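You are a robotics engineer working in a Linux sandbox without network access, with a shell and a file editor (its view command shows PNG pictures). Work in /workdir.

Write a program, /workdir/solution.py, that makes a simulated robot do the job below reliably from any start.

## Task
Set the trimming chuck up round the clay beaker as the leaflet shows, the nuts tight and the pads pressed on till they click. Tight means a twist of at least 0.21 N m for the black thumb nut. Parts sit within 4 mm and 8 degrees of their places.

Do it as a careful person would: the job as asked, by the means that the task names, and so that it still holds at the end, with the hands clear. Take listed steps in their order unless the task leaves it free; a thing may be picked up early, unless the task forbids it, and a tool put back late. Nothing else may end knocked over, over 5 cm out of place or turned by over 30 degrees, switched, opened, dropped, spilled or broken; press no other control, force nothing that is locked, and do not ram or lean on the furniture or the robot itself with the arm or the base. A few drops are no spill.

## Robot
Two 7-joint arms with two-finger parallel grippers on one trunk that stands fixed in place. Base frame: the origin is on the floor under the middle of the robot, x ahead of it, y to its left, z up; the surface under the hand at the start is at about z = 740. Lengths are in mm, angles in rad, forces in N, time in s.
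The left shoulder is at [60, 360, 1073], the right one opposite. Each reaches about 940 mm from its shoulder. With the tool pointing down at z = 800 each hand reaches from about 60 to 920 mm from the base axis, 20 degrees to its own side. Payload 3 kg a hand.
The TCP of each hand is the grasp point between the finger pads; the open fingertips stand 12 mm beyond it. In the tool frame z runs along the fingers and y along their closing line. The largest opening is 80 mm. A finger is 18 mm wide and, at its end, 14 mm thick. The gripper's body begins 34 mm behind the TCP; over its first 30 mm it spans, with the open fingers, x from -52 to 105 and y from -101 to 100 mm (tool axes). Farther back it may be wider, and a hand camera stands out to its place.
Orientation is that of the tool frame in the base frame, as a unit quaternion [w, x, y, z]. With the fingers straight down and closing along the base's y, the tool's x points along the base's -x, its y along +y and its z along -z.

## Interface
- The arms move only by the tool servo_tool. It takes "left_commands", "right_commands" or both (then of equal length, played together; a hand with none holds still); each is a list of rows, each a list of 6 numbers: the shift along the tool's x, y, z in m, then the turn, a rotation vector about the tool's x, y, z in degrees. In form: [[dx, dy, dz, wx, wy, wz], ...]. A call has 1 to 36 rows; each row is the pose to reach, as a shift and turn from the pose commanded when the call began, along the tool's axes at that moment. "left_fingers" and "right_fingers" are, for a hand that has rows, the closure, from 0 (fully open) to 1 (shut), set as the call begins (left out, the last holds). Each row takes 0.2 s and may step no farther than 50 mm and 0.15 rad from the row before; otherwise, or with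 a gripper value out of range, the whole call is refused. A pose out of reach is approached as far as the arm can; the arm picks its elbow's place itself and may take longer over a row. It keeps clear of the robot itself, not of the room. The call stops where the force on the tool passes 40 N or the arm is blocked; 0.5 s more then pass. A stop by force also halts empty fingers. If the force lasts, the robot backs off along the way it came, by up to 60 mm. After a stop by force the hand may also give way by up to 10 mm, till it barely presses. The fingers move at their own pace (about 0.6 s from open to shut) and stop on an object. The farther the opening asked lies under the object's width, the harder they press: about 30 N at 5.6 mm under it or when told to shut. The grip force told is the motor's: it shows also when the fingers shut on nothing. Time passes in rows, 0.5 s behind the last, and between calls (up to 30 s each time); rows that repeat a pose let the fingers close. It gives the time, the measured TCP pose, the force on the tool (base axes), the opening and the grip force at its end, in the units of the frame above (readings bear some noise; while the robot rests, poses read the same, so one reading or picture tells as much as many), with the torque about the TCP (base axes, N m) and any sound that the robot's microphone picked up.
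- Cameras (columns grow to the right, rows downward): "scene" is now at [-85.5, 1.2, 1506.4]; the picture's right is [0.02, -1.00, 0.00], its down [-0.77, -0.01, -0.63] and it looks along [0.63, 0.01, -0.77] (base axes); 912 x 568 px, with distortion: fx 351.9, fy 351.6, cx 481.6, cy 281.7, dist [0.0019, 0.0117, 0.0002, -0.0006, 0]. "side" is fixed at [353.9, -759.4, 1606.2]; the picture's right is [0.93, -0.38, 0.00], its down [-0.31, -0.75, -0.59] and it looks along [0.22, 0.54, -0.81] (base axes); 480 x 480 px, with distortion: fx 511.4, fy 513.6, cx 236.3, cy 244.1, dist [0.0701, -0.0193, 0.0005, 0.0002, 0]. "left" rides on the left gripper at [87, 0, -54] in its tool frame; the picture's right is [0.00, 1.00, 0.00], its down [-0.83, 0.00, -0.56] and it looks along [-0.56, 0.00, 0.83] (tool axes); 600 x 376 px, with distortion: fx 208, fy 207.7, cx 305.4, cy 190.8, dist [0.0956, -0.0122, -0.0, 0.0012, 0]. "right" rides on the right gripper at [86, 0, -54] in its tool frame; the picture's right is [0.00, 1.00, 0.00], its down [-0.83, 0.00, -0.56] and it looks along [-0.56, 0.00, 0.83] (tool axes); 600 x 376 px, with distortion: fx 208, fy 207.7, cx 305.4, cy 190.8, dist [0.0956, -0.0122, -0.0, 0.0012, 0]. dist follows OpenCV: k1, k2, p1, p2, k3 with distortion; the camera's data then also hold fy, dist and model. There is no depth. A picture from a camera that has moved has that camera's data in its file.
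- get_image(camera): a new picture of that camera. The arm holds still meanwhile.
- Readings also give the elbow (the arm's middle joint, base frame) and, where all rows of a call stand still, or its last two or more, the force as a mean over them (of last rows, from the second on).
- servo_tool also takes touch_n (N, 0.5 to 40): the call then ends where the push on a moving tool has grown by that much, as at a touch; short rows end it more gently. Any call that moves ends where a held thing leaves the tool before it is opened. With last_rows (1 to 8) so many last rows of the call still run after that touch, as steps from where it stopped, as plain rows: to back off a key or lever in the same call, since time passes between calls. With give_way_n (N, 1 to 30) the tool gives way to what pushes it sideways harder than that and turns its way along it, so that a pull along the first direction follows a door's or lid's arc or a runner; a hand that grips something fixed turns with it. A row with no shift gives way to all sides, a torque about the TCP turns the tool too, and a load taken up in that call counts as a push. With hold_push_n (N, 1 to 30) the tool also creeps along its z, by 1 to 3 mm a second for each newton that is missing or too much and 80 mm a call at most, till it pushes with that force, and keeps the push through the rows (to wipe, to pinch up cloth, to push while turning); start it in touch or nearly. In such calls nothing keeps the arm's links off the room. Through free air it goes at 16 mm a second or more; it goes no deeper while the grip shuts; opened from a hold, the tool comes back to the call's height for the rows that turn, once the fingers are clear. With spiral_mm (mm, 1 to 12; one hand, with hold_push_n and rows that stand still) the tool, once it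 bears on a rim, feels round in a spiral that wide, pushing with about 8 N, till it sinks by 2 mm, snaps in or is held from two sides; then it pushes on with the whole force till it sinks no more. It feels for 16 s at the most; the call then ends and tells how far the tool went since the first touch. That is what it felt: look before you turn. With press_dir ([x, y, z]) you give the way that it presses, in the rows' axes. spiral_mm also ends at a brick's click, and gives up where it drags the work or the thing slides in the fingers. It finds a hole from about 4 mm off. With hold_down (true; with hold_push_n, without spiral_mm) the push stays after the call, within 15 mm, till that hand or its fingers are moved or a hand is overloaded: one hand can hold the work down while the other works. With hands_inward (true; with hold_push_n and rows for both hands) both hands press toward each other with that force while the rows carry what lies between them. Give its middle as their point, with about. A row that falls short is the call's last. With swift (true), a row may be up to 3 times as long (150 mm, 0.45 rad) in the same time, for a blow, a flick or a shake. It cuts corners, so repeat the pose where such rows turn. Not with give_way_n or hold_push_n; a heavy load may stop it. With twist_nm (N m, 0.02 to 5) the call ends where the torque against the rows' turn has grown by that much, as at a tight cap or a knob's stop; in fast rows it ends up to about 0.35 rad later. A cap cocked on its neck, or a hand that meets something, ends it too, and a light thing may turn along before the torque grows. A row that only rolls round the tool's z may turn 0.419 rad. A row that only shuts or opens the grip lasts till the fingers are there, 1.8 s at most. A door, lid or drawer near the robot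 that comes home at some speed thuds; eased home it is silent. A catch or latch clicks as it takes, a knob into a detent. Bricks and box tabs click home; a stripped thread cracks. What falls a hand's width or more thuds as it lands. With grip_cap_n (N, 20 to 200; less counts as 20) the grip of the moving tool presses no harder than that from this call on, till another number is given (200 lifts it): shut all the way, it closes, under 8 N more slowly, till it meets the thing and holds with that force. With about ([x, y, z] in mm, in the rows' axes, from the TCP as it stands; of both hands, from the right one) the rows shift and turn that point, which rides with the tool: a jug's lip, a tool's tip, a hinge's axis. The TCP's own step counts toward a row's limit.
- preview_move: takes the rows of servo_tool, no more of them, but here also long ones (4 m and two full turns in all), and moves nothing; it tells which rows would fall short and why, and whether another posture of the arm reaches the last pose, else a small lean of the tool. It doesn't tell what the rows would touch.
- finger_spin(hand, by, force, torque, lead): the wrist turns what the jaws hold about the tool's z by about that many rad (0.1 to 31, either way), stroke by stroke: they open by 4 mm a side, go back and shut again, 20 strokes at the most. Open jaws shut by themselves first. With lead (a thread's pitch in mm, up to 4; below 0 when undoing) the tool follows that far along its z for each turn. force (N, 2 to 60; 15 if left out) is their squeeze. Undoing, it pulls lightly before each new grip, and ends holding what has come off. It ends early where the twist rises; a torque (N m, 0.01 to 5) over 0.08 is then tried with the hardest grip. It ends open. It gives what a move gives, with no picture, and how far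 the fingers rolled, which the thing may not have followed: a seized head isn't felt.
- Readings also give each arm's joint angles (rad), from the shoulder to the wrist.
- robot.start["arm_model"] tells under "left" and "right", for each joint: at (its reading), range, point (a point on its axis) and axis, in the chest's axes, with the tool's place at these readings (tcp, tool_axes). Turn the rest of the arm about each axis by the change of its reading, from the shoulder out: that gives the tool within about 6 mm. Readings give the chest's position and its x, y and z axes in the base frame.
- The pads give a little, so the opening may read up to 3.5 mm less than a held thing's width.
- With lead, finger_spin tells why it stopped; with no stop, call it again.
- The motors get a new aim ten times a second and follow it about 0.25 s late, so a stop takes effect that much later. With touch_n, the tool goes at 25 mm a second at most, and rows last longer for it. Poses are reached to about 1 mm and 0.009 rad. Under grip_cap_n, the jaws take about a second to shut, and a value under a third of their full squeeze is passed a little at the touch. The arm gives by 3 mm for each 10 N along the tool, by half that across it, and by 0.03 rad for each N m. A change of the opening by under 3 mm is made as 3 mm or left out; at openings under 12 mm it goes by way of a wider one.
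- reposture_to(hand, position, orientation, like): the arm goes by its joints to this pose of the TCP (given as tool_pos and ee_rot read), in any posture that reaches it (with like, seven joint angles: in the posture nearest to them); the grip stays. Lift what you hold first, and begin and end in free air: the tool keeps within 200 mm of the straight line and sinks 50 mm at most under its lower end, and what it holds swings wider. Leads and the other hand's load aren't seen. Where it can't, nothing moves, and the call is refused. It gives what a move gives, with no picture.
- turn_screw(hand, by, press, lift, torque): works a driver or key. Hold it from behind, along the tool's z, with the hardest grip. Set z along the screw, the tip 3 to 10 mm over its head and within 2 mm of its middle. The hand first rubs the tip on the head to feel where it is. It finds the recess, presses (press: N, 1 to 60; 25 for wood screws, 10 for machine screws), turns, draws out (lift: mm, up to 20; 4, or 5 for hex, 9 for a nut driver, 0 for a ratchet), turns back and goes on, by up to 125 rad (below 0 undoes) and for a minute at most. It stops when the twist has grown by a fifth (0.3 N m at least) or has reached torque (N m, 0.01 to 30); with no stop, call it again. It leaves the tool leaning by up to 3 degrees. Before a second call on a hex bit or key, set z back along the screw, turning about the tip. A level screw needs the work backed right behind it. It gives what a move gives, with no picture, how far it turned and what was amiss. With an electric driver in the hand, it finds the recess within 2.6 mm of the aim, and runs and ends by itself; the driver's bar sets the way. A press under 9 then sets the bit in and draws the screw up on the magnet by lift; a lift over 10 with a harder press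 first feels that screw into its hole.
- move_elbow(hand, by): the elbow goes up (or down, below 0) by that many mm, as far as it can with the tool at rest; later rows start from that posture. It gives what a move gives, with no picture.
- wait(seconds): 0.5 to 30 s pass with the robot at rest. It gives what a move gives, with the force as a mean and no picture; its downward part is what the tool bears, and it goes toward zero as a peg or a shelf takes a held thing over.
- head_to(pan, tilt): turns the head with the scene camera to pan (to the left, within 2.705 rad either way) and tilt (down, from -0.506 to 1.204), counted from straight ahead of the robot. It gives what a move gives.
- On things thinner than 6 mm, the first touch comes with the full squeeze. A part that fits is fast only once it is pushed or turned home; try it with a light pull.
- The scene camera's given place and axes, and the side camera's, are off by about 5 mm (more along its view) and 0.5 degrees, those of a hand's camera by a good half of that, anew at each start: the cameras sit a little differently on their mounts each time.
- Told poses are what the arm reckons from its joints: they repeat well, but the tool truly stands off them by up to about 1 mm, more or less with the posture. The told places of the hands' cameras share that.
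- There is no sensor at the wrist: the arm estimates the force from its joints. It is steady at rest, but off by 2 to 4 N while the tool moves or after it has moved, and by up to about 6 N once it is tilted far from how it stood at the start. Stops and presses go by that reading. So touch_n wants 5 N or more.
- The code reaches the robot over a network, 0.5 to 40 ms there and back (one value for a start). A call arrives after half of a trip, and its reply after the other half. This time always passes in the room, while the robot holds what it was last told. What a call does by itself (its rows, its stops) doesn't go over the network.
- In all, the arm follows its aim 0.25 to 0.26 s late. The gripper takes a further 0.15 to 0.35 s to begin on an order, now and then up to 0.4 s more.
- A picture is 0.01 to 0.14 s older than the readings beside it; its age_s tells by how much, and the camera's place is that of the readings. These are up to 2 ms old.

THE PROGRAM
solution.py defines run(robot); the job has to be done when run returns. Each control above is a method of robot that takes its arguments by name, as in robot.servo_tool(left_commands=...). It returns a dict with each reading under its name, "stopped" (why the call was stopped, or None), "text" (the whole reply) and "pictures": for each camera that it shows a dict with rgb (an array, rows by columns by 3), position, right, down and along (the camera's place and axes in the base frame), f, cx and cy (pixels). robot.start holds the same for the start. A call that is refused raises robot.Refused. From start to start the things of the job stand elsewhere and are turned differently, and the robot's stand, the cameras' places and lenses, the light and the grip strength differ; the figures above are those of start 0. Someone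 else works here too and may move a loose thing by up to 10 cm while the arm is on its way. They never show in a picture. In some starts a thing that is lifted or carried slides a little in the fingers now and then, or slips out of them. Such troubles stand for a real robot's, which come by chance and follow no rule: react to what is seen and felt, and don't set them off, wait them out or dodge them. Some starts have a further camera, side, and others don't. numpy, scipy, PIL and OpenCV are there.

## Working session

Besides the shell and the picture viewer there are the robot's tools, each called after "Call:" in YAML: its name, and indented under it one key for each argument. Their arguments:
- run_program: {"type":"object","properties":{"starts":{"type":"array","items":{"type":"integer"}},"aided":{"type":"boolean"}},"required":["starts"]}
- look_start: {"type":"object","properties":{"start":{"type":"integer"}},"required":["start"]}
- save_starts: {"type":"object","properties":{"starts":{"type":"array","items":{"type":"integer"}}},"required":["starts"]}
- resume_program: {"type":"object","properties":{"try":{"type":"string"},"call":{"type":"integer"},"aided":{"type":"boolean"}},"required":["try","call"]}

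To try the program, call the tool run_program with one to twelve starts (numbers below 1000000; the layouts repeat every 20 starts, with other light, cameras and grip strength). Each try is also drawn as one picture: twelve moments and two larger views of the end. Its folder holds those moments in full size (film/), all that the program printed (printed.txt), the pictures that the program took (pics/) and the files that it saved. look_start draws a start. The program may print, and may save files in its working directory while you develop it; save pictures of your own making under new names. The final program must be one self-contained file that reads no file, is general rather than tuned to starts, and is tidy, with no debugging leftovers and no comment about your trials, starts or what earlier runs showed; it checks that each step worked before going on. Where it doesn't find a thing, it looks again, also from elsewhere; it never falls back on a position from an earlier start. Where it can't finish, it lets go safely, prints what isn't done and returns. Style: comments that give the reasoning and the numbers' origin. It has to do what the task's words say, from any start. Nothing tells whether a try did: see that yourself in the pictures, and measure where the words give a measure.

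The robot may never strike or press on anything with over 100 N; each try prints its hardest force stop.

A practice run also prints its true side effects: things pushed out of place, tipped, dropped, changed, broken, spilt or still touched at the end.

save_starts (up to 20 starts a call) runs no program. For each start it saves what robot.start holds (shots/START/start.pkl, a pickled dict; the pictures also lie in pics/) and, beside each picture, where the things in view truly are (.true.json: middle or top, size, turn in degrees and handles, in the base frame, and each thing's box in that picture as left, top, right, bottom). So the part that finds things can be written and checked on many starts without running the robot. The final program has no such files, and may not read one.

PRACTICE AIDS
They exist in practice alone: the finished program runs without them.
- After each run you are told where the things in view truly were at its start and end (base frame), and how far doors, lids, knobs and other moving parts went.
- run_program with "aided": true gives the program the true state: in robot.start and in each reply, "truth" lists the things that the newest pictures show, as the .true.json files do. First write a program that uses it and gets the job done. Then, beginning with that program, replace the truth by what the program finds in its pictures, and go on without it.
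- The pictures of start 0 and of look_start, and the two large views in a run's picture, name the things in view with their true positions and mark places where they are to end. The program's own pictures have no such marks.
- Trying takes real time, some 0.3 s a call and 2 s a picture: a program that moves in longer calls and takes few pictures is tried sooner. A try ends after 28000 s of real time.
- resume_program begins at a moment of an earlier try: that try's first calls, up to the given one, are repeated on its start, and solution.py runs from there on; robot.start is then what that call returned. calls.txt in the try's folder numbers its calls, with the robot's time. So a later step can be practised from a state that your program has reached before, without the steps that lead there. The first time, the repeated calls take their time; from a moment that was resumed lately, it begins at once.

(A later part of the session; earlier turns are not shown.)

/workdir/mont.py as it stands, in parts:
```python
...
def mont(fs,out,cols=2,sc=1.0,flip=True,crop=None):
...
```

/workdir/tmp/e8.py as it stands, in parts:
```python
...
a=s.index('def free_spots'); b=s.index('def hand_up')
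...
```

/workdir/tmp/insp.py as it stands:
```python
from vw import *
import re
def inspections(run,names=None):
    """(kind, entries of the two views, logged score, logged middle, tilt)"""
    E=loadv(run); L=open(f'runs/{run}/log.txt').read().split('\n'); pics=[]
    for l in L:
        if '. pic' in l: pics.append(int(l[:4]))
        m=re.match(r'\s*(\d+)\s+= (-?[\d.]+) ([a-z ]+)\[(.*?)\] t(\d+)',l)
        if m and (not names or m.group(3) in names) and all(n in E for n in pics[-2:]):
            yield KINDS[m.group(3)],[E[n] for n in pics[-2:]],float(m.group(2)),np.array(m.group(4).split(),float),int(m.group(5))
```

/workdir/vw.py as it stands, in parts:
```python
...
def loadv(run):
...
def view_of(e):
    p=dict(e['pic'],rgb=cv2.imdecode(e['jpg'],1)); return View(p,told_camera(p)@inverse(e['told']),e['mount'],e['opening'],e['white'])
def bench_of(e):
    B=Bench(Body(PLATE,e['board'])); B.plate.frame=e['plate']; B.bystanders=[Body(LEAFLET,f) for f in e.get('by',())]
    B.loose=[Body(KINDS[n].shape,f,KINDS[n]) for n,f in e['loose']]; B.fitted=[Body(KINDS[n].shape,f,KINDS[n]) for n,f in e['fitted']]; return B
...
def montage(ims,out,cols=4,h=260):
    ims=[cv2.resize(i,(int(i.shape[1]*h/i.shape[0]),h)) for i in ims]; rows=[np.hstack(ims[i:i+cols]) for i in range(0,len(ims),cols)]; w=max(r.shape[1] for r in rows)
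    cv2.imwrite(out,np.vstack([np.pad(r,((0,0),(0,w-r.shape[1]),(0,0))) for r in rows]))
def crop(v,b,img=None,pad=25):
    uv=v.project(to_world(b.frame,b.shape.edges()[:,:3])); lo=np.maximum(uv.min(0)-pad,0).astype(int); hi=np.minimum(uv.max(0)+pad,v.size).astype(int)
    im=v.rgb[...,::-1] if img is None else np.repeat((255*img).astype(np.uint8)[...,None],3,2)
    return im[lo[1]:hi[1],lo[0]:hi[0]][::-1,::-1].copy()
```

View /workdir/runs/032_start169/film.png

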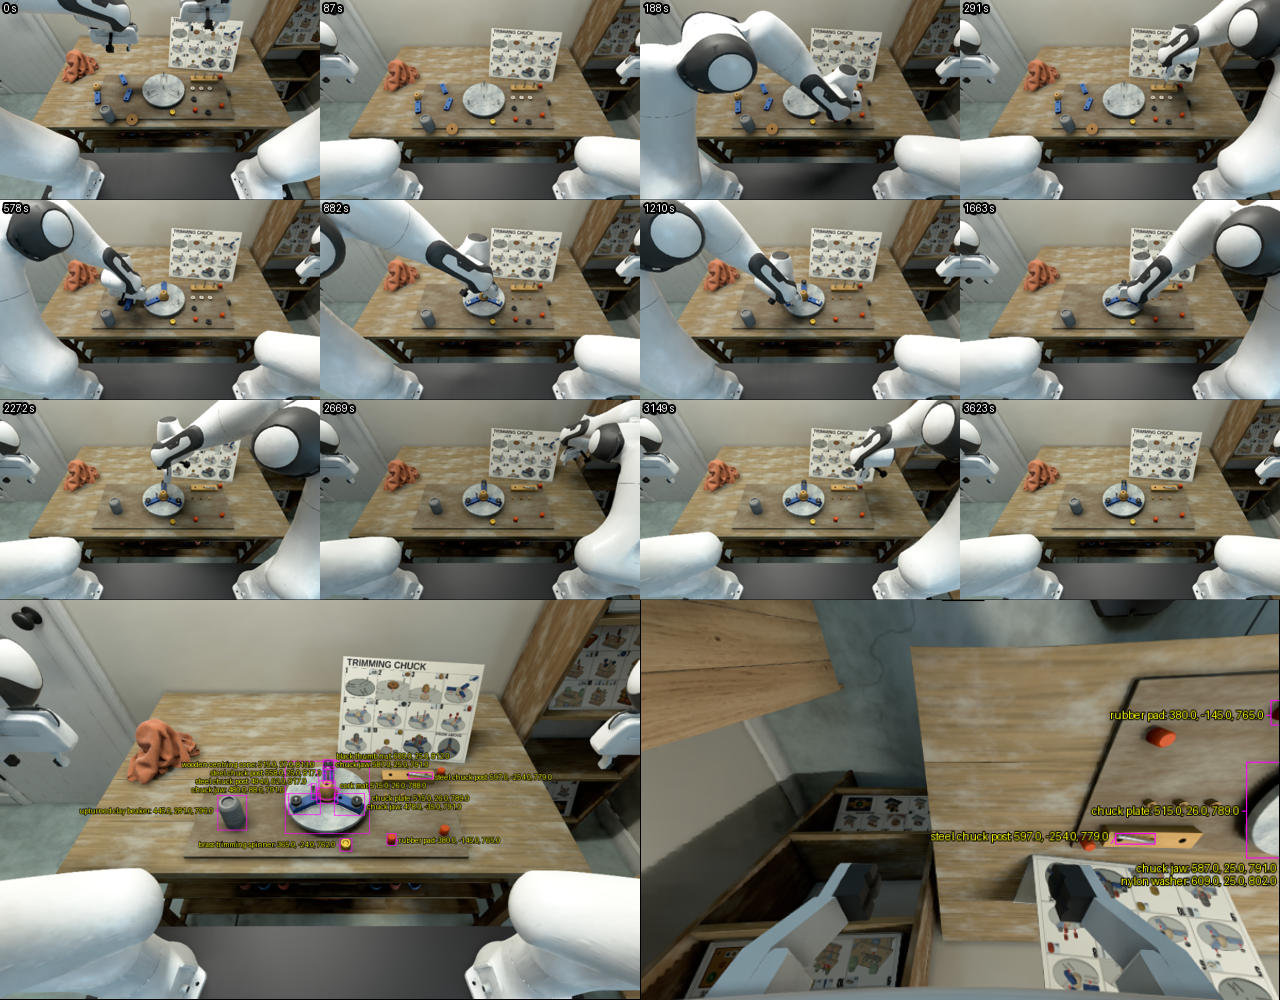

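```bash
cd /workdir; cat meas.py | head -30; cat mont.py; ls runs/031_start78/pics | grep scene; ls runs/031_start78/film | head -40 | tr '\n' ' '; ./py -c "
from mont import mont
import glob
mont([glob.glob(f'runs/031_start{s}/pics/*4_scene.png')[0] for s in (78,79,88,87,62,76)],'tmp/a.png',2,0.75)"
```

```text
import numpy as np, cv2, json
from scipy.spatial.transform import Rotation as Rot
class Cam:
    def __init__(s,f):
        j=json.load(open(f[:-4]+'.json')); s.im=cv2.imread(f)
        s.p=np.array(j['position']); R=np.array([j['right'],j['down'],j['along']]).T
        u,_,v=np.linalg.svd(R); s.R=u@v
        s.K=np.array([[j['f'],0,j['cx']],[0,j['fy'],j['cy']],[0,0,1]]); s.d=np.array(j['dist'],float)
    def proj(s,P):
        Q=(np.asarray(P,float).reshape(-1,3)-s.p)@s.R
        return cv2.projectPoints(Q,np.zeros(3),np.zeros(3),s.K,s.d)[0][:,0]
    def ray(s,uv):
        n=cv2.undistortPointsIter(np.asarray(uv,float).reshape(-1,1,2),s.K,s.d,None,None,(3,50,1e-9))[:,0]
        return np.c_[n,np.ones(len(n))]@s.R.T
    def onz(s,uv,z):
        d=s.ray(uv); return s.p+d*((z-s.p[2])/d[:,2])[:,None]
    def ortho(s,o,ex,ey,xr,yr,sc=4,grid=10):
        xs=np.arange(xr[0],xr[1],1/sc); ys=np.arange(yr[1],yr[0],-1/sc)
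        X,Y=np.meshgrid(xs,ys)
        P=np.array(o)+X[...,None]*np.array(ex)+Y[...,None]*np.array(ey)
        uv=s.proj(P).reshape(X.shape+(2,)).astype(np.float32)
        im=cv2.remap(s.im,uv[...,0],uv[...,1],cv2.INTER_CUBIC)
        if grid:
            ov=im.copy()
            for x in range(int(np.ceil(xr[0]/grid))*grid,int(xr[1]),grid):
                c=int((x-xr[0])*sc); cv2.line(ov,(c,0),(c,im.shape[0]),(0,255,0),1)
            for y in range(int(np.ceil(yr[0]/grid))*grid,int(yr[1]),grid):
                c=int((yr[1]-y)*sc); cv2.line(ov,(0,c),(im.shape[1],c),(0,255,0),1)
            im=cv2.addWeighted(im,0.75,ov,0.25,0)
            for x in range(int(np.ceil(xr[0]/grid/2))*grid*2,int(xr[1]),grid*2):
import cv2,glob,numpy as np,sys
def mont(fs,out,cols=2,sc=1.0,flip=True,crop=None):
    ims=[]
    for f in fs:
        im=cv2.imread(f) if isinstance(f,str) else f
        if crop: im=im[crop[1]:crop[3],crop[0]:crop[2]]
        if flip: im=im[::-1,::-1]
        im=cv2.resize(im,None,fx=sc,fy=sc,interpolation=cv2.INTER_CUBIC)
        if isinstance(f,str): cv2.putText(im,f.split('/')[-1][:-4],(3,14),0,0.5,(0,255,255),1)
        ims.append(im)
    H=max(i.shape[0] for i in ims); W=max(i.shape[1] for i in ims)
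    ims=[cv2.copyMakeBorder(i,0,H-i.shape[0],0,W-i.shape[1],0) for i in ims]
    while len(ims)%cols: ims.append(np.zeros_like(ims[0]))
    cv2.imwrite(out,np.vstack([np.hstack(ims[i:i+cols]) for i in range(0,len(ims),cols)]))
000_scene.json
000_scene.png
005_scene.json
005_scene.png
00_0s.png 01_56s.png 02_111s.png 03_202s.png 04_312s.png 05_481s.png 06_709s.png 07_876s.png 08_1084s.png 09_1409s.png 10_1741s.png 11_2057s.png Traceback (most recent call last):
  File "<string>", line 4, in <module>
    mont([glob.glob(f'runs/031_start{s}/pics/*4_scene.png')[0] for s in (78,79,88,87,62,76)],'tmp/a.png',2,0.75)
          ~~~~~~~~~~~~~~~~~~~~~~~~~~~~~~~~~~~~~~~~~~~~~~~~~^^^
IndexError: list index out of range
```

View /workdir/tmp/a.png

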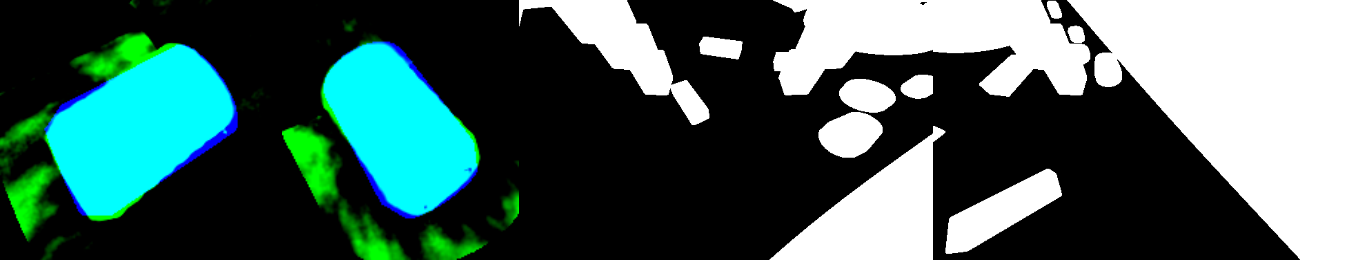

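```bash
cd /workdir; ./py -c "
from mont import mont
mont([f'runs/031_start{s}/pics/005_scene.png' for s in (78,79,87,76)],'tmp/a.png',2,0.9,False)"
```

```text
(no output)
```

View /workdir/tmp/a.png

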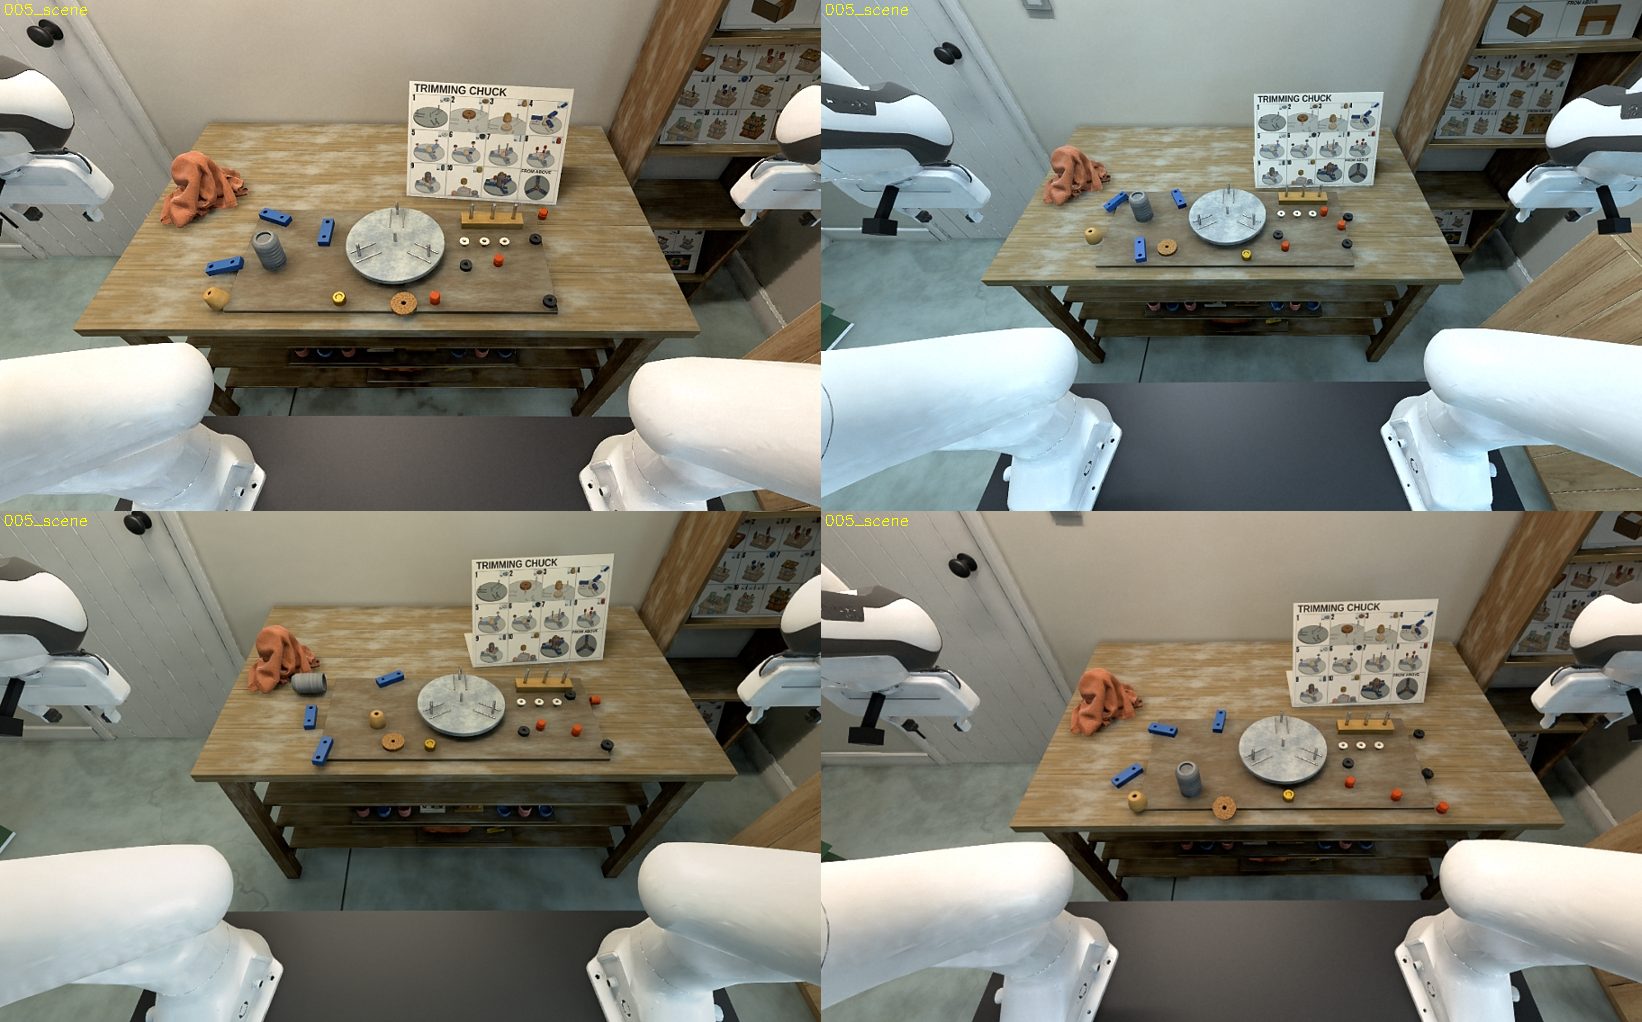

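```bash
cd /workdir; grep -n "INJECT" runs/032_start165/log.txt runs/032_start177/log.txt runs/032_start166/log.txt | cut -c1-120; sh lg 032_start165 340 640 | cut -c1-170 | grep -v "chuck plate\| !! Bumped" | head -90
```

```text
runs/032_start165/log.txt:424: 326   INJECT jaw d3 [477.6 -70.3 885.1]
runs/032_start165/log.txt:524: 393   INJECT washer d1000 [ 531.9 -245.2  860.8]
runs/032_start177/log.txt:286: 224   INJECT cone d75 [690.  124.3 881.2]
runs/032_start177/log.txt:397: 306   INJECT jaw d1000 [526.8 163.6 875.6]
runs/032_start166/log.txt:541: 403   INJECT washer d149 [ 720.7 -159.5  871.2]
runs/032_start166/log.txt:1097: 875    INJECT thumb nut d141 [ 570.8 -344.5  793.3]
runs/032_start166/log.txt:1395:1119   INJECT post d3 [705.2 -81.1 924.3]
runs/032_start166/log.txt:1744:1347    INJECT pad d57 [558.8  38.1 891.1]
runs/032_start166/log.txt:1863:1437   INJECT post d113 [624.1 137.4 912.6]
runs/032_start166/log.txt:2168:1668    INJECT pad d241 [502.4 103.9 875.5]
 344  > put right washer@[609.5 -25.1 800.2] 
 356  > confirm right washer@[609.5 -25.2 800.3]
 358   = washer[609.4 -25.4 801.8] t0 0.77@800 0.47@803 0.26@807 0.31@811
 358  = washer[609.4 -25.4 801.8] t0
 358 > move_toward washer@[468.2  56.4 800.2]
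 358  > take right washer at [ 530.1 -295.1  765.7] cost 2.2 lean 5 b 5 open 36.0 to [468.2  56.4 800.2]
 363   last look 0.79 washer[ 530.8 -295.2  765.7] t0
 368  > put right washer@[468.2  56.4 800.2] 
 380  > confirm right washer@[468.4  56.1 800.2]
 382   = washer[468.6  56.4 801.5] t0 0.75@800 0.38@803 0.24@807 0.28@811
 382  = washer[468.6  56.4 801.5] t0
 382 > move_toward washer@[ 468.1 -107.1  800.8]
 382  > take right washer at [ 530.4 -244.9  765.7] cost 1.9 lean 5 b 5 open 36.0 to [ 468.1 -107.1  800.8]
 387   last look 0.78 washer[ 530.9 -245.3  765.7] t0
 392  > put right washer@[ 468.1 -107.1  800.8] 
 393   INJECT washer d1000 [ 531.9 -245.2  860.8]
 395   . wait r 0 t653 [ 531.2 -246.   881.7] F [ 0.4  2.7 -0.3] Tz-0.07 w32.2 y14.60 {'seconds': 1.0} 
 396   !! Slipped('injected washer')
 396  !! Slipped('injected washer')
 396 > take_stock
 421  > inspect washer[ 530.2 -244.9  766.1] t1
 431   = 0.78 washer[ 530.8 -244.4  765.7] t0
 431  = True
 431 > move_toward washer@[ 467.9 -106.9  800.2]
 431  > take right washer at [ 530.8 -244.4  765.7] cost 1.9 lean 5 b 5 open 36.0 to [ 467.9 -106.9  800.2]
 435   last look 0.81 washer[ 531.4 -244.7  765.7] t0
 440  > put right washer@[ 467.9 -106.9  800.2] 
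 443 > lay_down right washer at [ 467.9 -107.3  849.7] cost 1.8 lean 5 b 5 open 22.1 to [562.3  57.  782. ]
 443  > put right washer@[562.3  57.  782. ] 
 455  > inspect washer[562.3  57.  783.7] t0
 464   = 0.64 washer[563.1  57.5 783.7] t0
 464 > take_stock
 464  > inspect post[ 605.3 -215.6  787. ] t0
 474   = 0.65 post[ 605.1 -215.5  787. ] t0
 474  > inspect pad[ 469.4 -175.2  765.1] t0
 484   = 0.84 pad[ 469.2 -175.1  765.1] t0
 484  > inspect thumb nut[ 421.9 -174.6  760.4] t0
 495   = 0.77 thumb nut[ 421.8 -174.5  760.4] t0
 495  > inspect thumb nut[ 391.1 -259.8  760.4] t0
 503   = 0.78 thumb nut[ 391.3 -259.6  760.4] t0
 503  = True
 503 > move_toward washer@[ 468.1 -106.5  800.5]
 503  > take left washer at [563.1  57.5 783.7] cost 3.3 lean 0 b 0 open 36.000010448499545 to [ 468.1 -106.5  800.5]
 508   last look 0.55 washer[562.3  57.1 783.8] t0
 513  > put left washer@[ 468.1 -106.5  800.5] 
 520 > lay_down left washer at [ 467.6 -106.8  864.3] cost 1.7 lean 1 b 0 open 22.0 to [530.6 174.5 752. ]
 520  > put left washer@[530.6 174.5 752. ] 
 536 > lay_down left washer at [531.  175.1 778.8] cost 1.6 lean 38 b 39 open 22.0 to [562.8  57.4 782. ]
 536  > put left washer@[562.8  57.4 782. ] 
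 562  > inspect washer[562.8  57.4 783.7] t0
 568   = 0.59 washer[561.9  53.5 783.7] t0
 568 > take_stock
 568  = True
 568 > move_toward washer@[ 467.6 -104.9  802.2]
 568  > take left washer at [561.9  53.5 783.7] cost 1.2 lean 0 b 0 open 36.0 to [570.6 174.5 752. ]
 572   last look 0.55 washer[561.3  53.3 783.7] t0
 577  > lay_down left washer at [561.3  53.3 783.7] cost 1.2 lean 0 b 0 open 36.0 to [570.6 174.5 752. ]
 577   > put left washer@[570.6 174.5 752. ] 
 590   > inspect washer[570.6 174.5 753.7] t0
 600    = 0.71 washer[571.2 174.9 753.7] t0
 600 > move_toward washer@[ 468.4 -104.1  801.9]
 600  > take left washer at [571.2 174.9 753.7] cost 4.0 lean 0 b 0 open 30.0 to [ 468.4 -104.1  801.9]
 606   last look 0.71 washer[572.2 175.5 753.7] t0
 611  > put left washer@[ 468.4 -104.1  801.9] 
 624  > confirm left washer@[ 468.  -106.6  800.7]
 626   > inspect washer[ 467.9 -106.9  802.3] t0 washer[ 467.8 -106.7  805.8] t0 washer[ 468.  -107.   809.5] t0 washer[ 467.6 -106.7  812.5] t0 washer[ 467.8 -106.8  816
 637    = 0.26 washer[ 467.9 -106.9  802.3] t0 0.16@801 0.14@804 0.15@808 0.14@811
 637   !! Mishap('the washer is not plainly in its place')
 637  !! Mishap('the washer is not plainly in its place')
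 637 > take_stock
```

```bash
cd /workdir; sh lg 032_start165 324 334 all | cut -c1-170; cat > tmp/v1.py <<'EOF'
from insp import *
E=loadv('032_start165'); ns=[n for n in E if 326<n<400]; print(ns)
ims=[]
for n in ns[:1]+[380+2]:
    e=E[n]; v=view_of(e); ims.append(v.rgb[::-1,::-1,::-1].copy())
    print(n,[(t['name'],t['centre'],t['tilt']) for t in e['truth'] if 'jaw' in t['name']])
montage(ims,'tmp/a.png',2,376)
EOF
./py tmp/v1.py
```

```text
 324   . servo l 5 t527 [553.9 395.3 785. ] F [ 0.8  0.7 -1. ] Tz-0.04 w27.6 y3.45  
 324  > put left jaw@[479.9 -87.9 782.6] 
 325   . servo l 5 t529 [553.4 394.8 884.9] F [ 1.1  0.2 -0.1] Tz-0.12 w27.6 y3.45  
 326   . servo l 16 t533 [477.6 -70.3 885.1] F [ 1.4  0.4 -0.1] Tz0.10 w27.6 y-112.38  
 326   INJECT jaw d3 [477.6 -70.3 885.1]
 327   . servo l 1 t534 [ 471.9 -100.   885.1] F [ 1.1 -0.8 -0.4] Tz0.03 w35.6 y-120.10 {'left_fingers': 0.55} 
 328   . wait r 0 t535 [ 379.7 -579.3 1049.4] F [ 2.1 -0.8 -1. ] Tz-0.06 w79.8 y-0.11 {'seconds': 1.0} 
 329   . servo l 1 t536 [ 471.9 -100.   885.1] F [ 1.  -0.8 -0.4] Tz0.03 w0.0 y-120.10 {'left_fingers': 1.0} 
 330   . servo l 1 t538 [ 471.9 -100.   885.1] F [ 1.  -0.8 -0.4] Tz0.05 w36.0 y-120.10 {'left_fingers': 0.55} 
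 331   . servo l 6 t539 [ 472.5 -100.3  914.8] F [ 0.9 -0.1 -0.6] Tz-0.04 w36.0 y-120.10  
 331  > confirm left jaw@[479.9 -87.9 782.6]
 332   . servo l 2 t541 [ 472.5 -100.3  914.8] F [ 0.9 -0.1 -0.6] Tz-0.04 w53.0 y-120.10 {'left_fingers': 0.34} 
 333   chuck plate [-0.5  0.3 -0.2  0.   0.  -0.1] a0.54
 333   = jaw[480.6 -87.4 791.1] t0 0.42@782 0.41@786 0.39@789 0.36@793
 333  = jaw[480.6 -87.4 791.1] t0
 333 > move_toward washer@[609.5 -25.1 800.2]
 333  > take right washer at [ 530.2 -195.3  765.7] cost 1.5 lean 5 b 5 open 36.0 to [609.5 -25.1 800.2]
 334   . servo l 18 t552 [ 378.7  579.9 1050.5] F [ 2.  -0.5 -0.9] Tz0.02 w53.0 y0.11  
[333, 339, 349, 352, 358, 363, 373, 376, 382, 387, 399]
333 [('chuck jaw', [587.0, -25.0, 791.0], 0), ('chuck jaw', [479.0, 38.0, 791.0], 0), ('chuck jaw', [481.0, -84.0, 816.0], 39)]
382 [('chuck jaw', [587.0, -25.0, 791.0], 0), ('chuck jaw', [479.0, 38.0, 791.0], 0), ('chuck jaw', [481.0, -84.0, 816.0], 39)]
```

View /workdir/tmp/a.png

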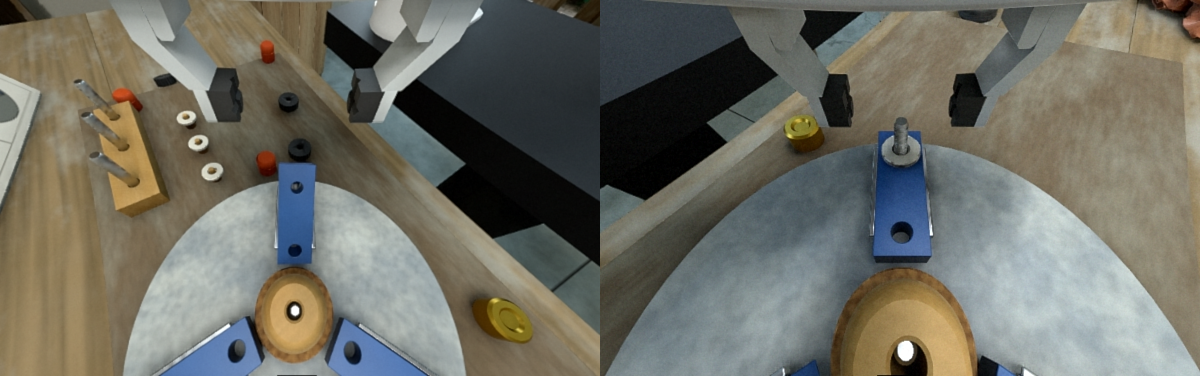

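```bash
cd /workdir; sh lg 032_start166 1119 1290 | cut -c1-130 | grep -v "chuck plate\|take_stock\|= True\|^ *[0-9]*  !!\|move_toward\|> inspect" | head -48; echo; grep -n "did not get round" runs/032_start172/log.txt | cut -c1-20 | tr '\n' ' '
```

```text
1119   INJECT post d3 [705.2 -81.1 924.3]
1121   . wait r 0 t1985 [694.2 -58.8 924.1] F [-1.5 -1.4  2.9] Tz0.09 w17.9 y13.89 {'seconds': 1.0} 
1124  > confirm right post@[693.9 -59.7 781.9]
1133    = 0.47 post[701.8 -64.3 826.8] t21 0.29@782 0.25@785 0.26@789 0.26@792
1133   !! Mishap('the post is not plainly in its place')
1133  > take right post at [701.8 -64.3 826.8] cost 1.1 lean 21 b 0 open 22.0 to [693.9 -60.  781.8]
1136   last look 0.17 post[701.7 -64.8 826.8] t21
1142    = 0.37 post[726.3 -49.5 804.5] t89
1142   !! Mishap('the post is not where it was')
1142  > take right post at [726.3 -49.5 804.5] cost 1.9 lean 1 b 90 open 16.0 to [539.4 158.  756.8]
1147   last look 0.10 post[726.  -49.2 804.5] t91
1157    = 0.38 post[731.7 -50.4 804.4] t90
1157   !! Mishap('the post is not where it was')
1157  > take right post at [731.7 -50.4 804.4] cost 1.5 lean 30 b 90 open 80.0 to [601.  191.2 756.8]
1162   last look 0.18 post[731.5 -50.8 804.4] t90
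1172    = 0.42 post[713.  -65.2 824.9] t39
1172   !! Mishap('the post is not where it was')
1172  > take right post at [713.  -65.2 824.9] cost 3.6 lean 24 b 20 open 22.0 to [693.9 -60.  781.8]
1178   last look 0.23 post[712.5 -64.9 824.9] t39
1184    = 0.39 post[731.2 -50.8 804.3] t90
1184   !! Mishap('the post is not where it was')
1184  > take right post at [731.2 -50.8 804.3] cost 1.5 lean 30 b 90 open 80.0 to [538.5 159.6 756.9]
1188   last look 0.22 post[732.  -50.7 804.2] t90
1198    = 0.41 post[735.9 -48.5 804.1] t90
1198   !! Mishap('the post is not where it was')
1198  > take left post at [735.9 -48.5 804.1] cost 1.0 lean 10 b 80 open 41.93030124105614 to [538.2 160.3 760.4]
1206   last look 0.07 post[736.1 -48.4 804.1] t90
1217    = 0.50 post[693.4 -74.9 828.6] t28
1217   !! Mishap('the post is not where it was')
1217  > take right post at [693.4 -74.9 828.6] cost 1.5 lean 28 b 0 open 22.0 to [693.9 -60.  781.8]
1222   last look 0.19 post[692.9 -74.8 828.6] t28
1228    = 0.43 post[706.5 -67.9 828.3] t28
1228   !! Mishap('the post is not where it was')
1228  > take right post at [706.5 -67.9 828.3] cost 1.2 lean 25 b 5 open 22.0 to [693.9 -60.  781.8]
1232   last look 0.31 post[706.2 -67.2 828.3] t28
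1238   !! Mishap('the fingers did not get round the post')
1244   = 0.36 post[705.7 -66.9 826.4] t26
1244  > take right post at [705.7 -66.9 826.4] cost 1.2 lean 21 b 5 open 22.0 to [693.9 -60.  781.8]
1248   last look 0.09 post[705.5 -67.  826.4] t26
1254    = 0.36 post[705.3 -66.5 824.6] t27
1262   !! Mishap('the fingers did not get round the post')
1268   = 0.17 post[705.3 -66.5 824.6] t26
1290   = 0.53 post[571.4 -40.  756.8] t90
1290  > take right post at [ 805.  -324.3  787. ] cost 0.7 lean 0 b 0 open 22.0 to [693.9 -59.4 781.9]

813: 630   !! Mishap 814: 630  !! Mishap( 841: 649   !! Mishap 842: 649  !! Mishap( 868: 667   !! Mishap 869: 667  !! Mishap( 894: 684   !! Mishap 895: 684  !! Mishap( 921: 702   !! Mishap 922: 702  !! Mishap( 947: 719   !! Mishap 948: 719  !! Mishap( 
```

```bash
cd /workdir; sh lg 032_start172 590 760 | cut -c1-150 | grep -v "chuck plate\|take_stock\|= True\|^ *[0-9]*  !!\|move_toward\|> inspect" | head -40; sh lg 032_start172 624 630 all | cut -c1-150; cat > tmp/v1.py <<'EOF'
from insp import *
ims=[]
for run,lo,hi,name in (('032_start166',1125,1134,'post'),('032_start172',610,625,'jaw')):
    E=loadv(run); ns=[n for n in E if lo<n<hi]; print(ns)
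    for n in ns[-3:]:
        e=E[n]; v=view_of(e); B=bench_of(e); b=[x for x in B.loose if x.kind.name==name][-1]; ims.append(crop(v,b,pad=60))
    print(n,[(t['centre'],t['tilt']) for t in e['truth'] if name in t['name']])
montage(ims,'tmp/a.png',3,300)
EOF
./py tmp/v1.py
```

```text
 590   = 0.87 jaw[450.8 175.2 760.8] t0
 590  > take right jaw at [450.8 175.2 760.8] cost 2.7 lean 5 b 5 open 40.00000000000007 to [479.8  36.5 782.2]
 598   last look 0.88 jaw[449.9 175.7 760.9] t0
 603  > put right jaw@[479.8  36.5 782.2] 
 616  > confirm right jaw@[478.7  37.6 782.5]
 618   = jaw[478.8  38.  791.1] t0 0.80@782 0.38@786 0.38@789 0.25@793
 618  = jaw[478.8  38.  791.1] t0
 618  > take left jaw at [558.2 104.4 760.8] cost 0.4 lean 10 b 10 open 58.591255749893634 to [570.3 175.4 752. ]
 624   last look 0.71 jaw[558.  104.8 761. ] t0
 630   !! Mishap('the fingers did not get round the jaw')
 639   = 0.87 jaw[555.4 106.5 760.8] t0
 639  > take left jaw at [555.4 106.5 760.8] cost 0.3 lean 0 b 0 open 65.58862489165824 to [570.3 175.4 752. ]
 643   last look 0.73 jaw[554.1 105.8 760.9] t1
 649   !! Mishap('the fingers did not get round the jaw')
 656   = 0.82 jaw[554.8 106.3 760.9] t0
 656  > take left jaw at [554.8 106.3 760.9] cost 0.3 lean 0 b 0 open 65.58862489165838 to [570.3 175.4 752. ]
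 661   last look 0.61 jaw[555.1 107.4 761.2] t1
 667   !! Mishap('the fingers did not get round the jaw')
 674   = 0.79 jaw[554.4 106.5 760.9] t0
 674  > take left jaw at [554.4 106.5 760.9] cost 0.8 lean 0 b 0 open 65.58862489165834 to [530.3 175.5 752. ]
 678   last look 0.77 jaw[553.8 106.1 761. ] t0
 684   !! Mishap('the fingers did not get round the jaw')
 691   = 0.75 jaw[553.9 106.3 760.9] t0
 691  > take left jaw at [553.9 106.3 760.9] cost 0.8 lean 0 b 0 open 65.5886248916583 to [530.3 175.5 752. ]
 696   last look 0.52 jaw[554.2 107.4 761.2] t1
 702   !! Mishap('the fingers did not get round the jaw')
 709   = 0.70 jaw[553.1 107.1 760.9] t0
 709  > take left jaw at [553.1 107.1 760.9] cost 0.8 lean 0 b 0 open 65.58862489165818 to [530.3 175.5 752. ]
 713   last look 0.69 jaw[552.7 106.8 760.9] t1
 719   !! Mishap('the fingers did not get round the jaw')
 726   = 0.64 jaw[552.9 107.5 760.9] t0
 726  > take left jaw at [552.9 107.5 760.9] cost 0.4 lean 30 b 30 open 34.000096412874115 to [530.3 175.5 752. ]
 731   last look 0.58 jaw[553.  107.8 761. ] t0
 736  > lay_down left jaw at [553.  107.8 761. ] cost 0.4 lean 30 b 30 open 34.000096412874115 to [530.3 175.5 752. ]
 736   > put left jaw@[530.3 175.5 752. ] 
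 757    = 0.91 jaw[529.8 175.1 760.8] t0
 757  > take left jaw at [529.8 175.1 760.8] cost 4.2 lean 10 b 10 open 40.00000000000003 to [479.2 -88.1 782.6]
 624   last look 0.71 jaw[558.  104.8 761. ] t0
 625   . servo l 2 t1020 [586.9 101.2 788.3] F [0.2 0.1 0.5] Tz0.06 w58.8 y33.81  
 626   . servo l 4 t1022 [585.6 101.6 772. ] F [0.5 1.2 0.1] Tz-0.05 w58.8 y33.81 {'touch_n': 9} 
 627   . servo l 2 t1023 [585.9 102.1 772.1] F [0.9 1.9 0.6] Tz-0.05 w58.8 y33.81  
 628   . servo l 1 t1024 [587.1 105.4 772. ] F [0.  6.8 0.4] Tz-0.46 w40.0 y33.15 {'grip_cap_n': 200, 'left_fingers': 1.0} 
 629   . servo l 1 t1026 [588.6 107.7 771.3] F [-0.5 -1.3 -0.6] Tz0.03 w58.5 y32.66 {'left_fingers': 0.27} 
 630   . servo l 4 t1027 [585.7 101.8 793.9] F [-0.1  1.  -1.5] Tz-0.32 w58.5 y33.65  
 630   !! Mishap('the fingers did not get round the jaw')
 630  !! Mishap('the fingers did not get round the jaw')
[1126, 1130, 1133]
1133 [([757.0, -24.0, 817.0], 0), ([571.0, -40.0, 757.0], 90), ([805.0, -325.0, 787.0], 0)]
[611, 618, 624]
624 [([479.0, 38.0, 791.0], 0), ([557.0, 105.0, 761.0], 0), ([586.0, -25.0, 791.0], 0)]
```

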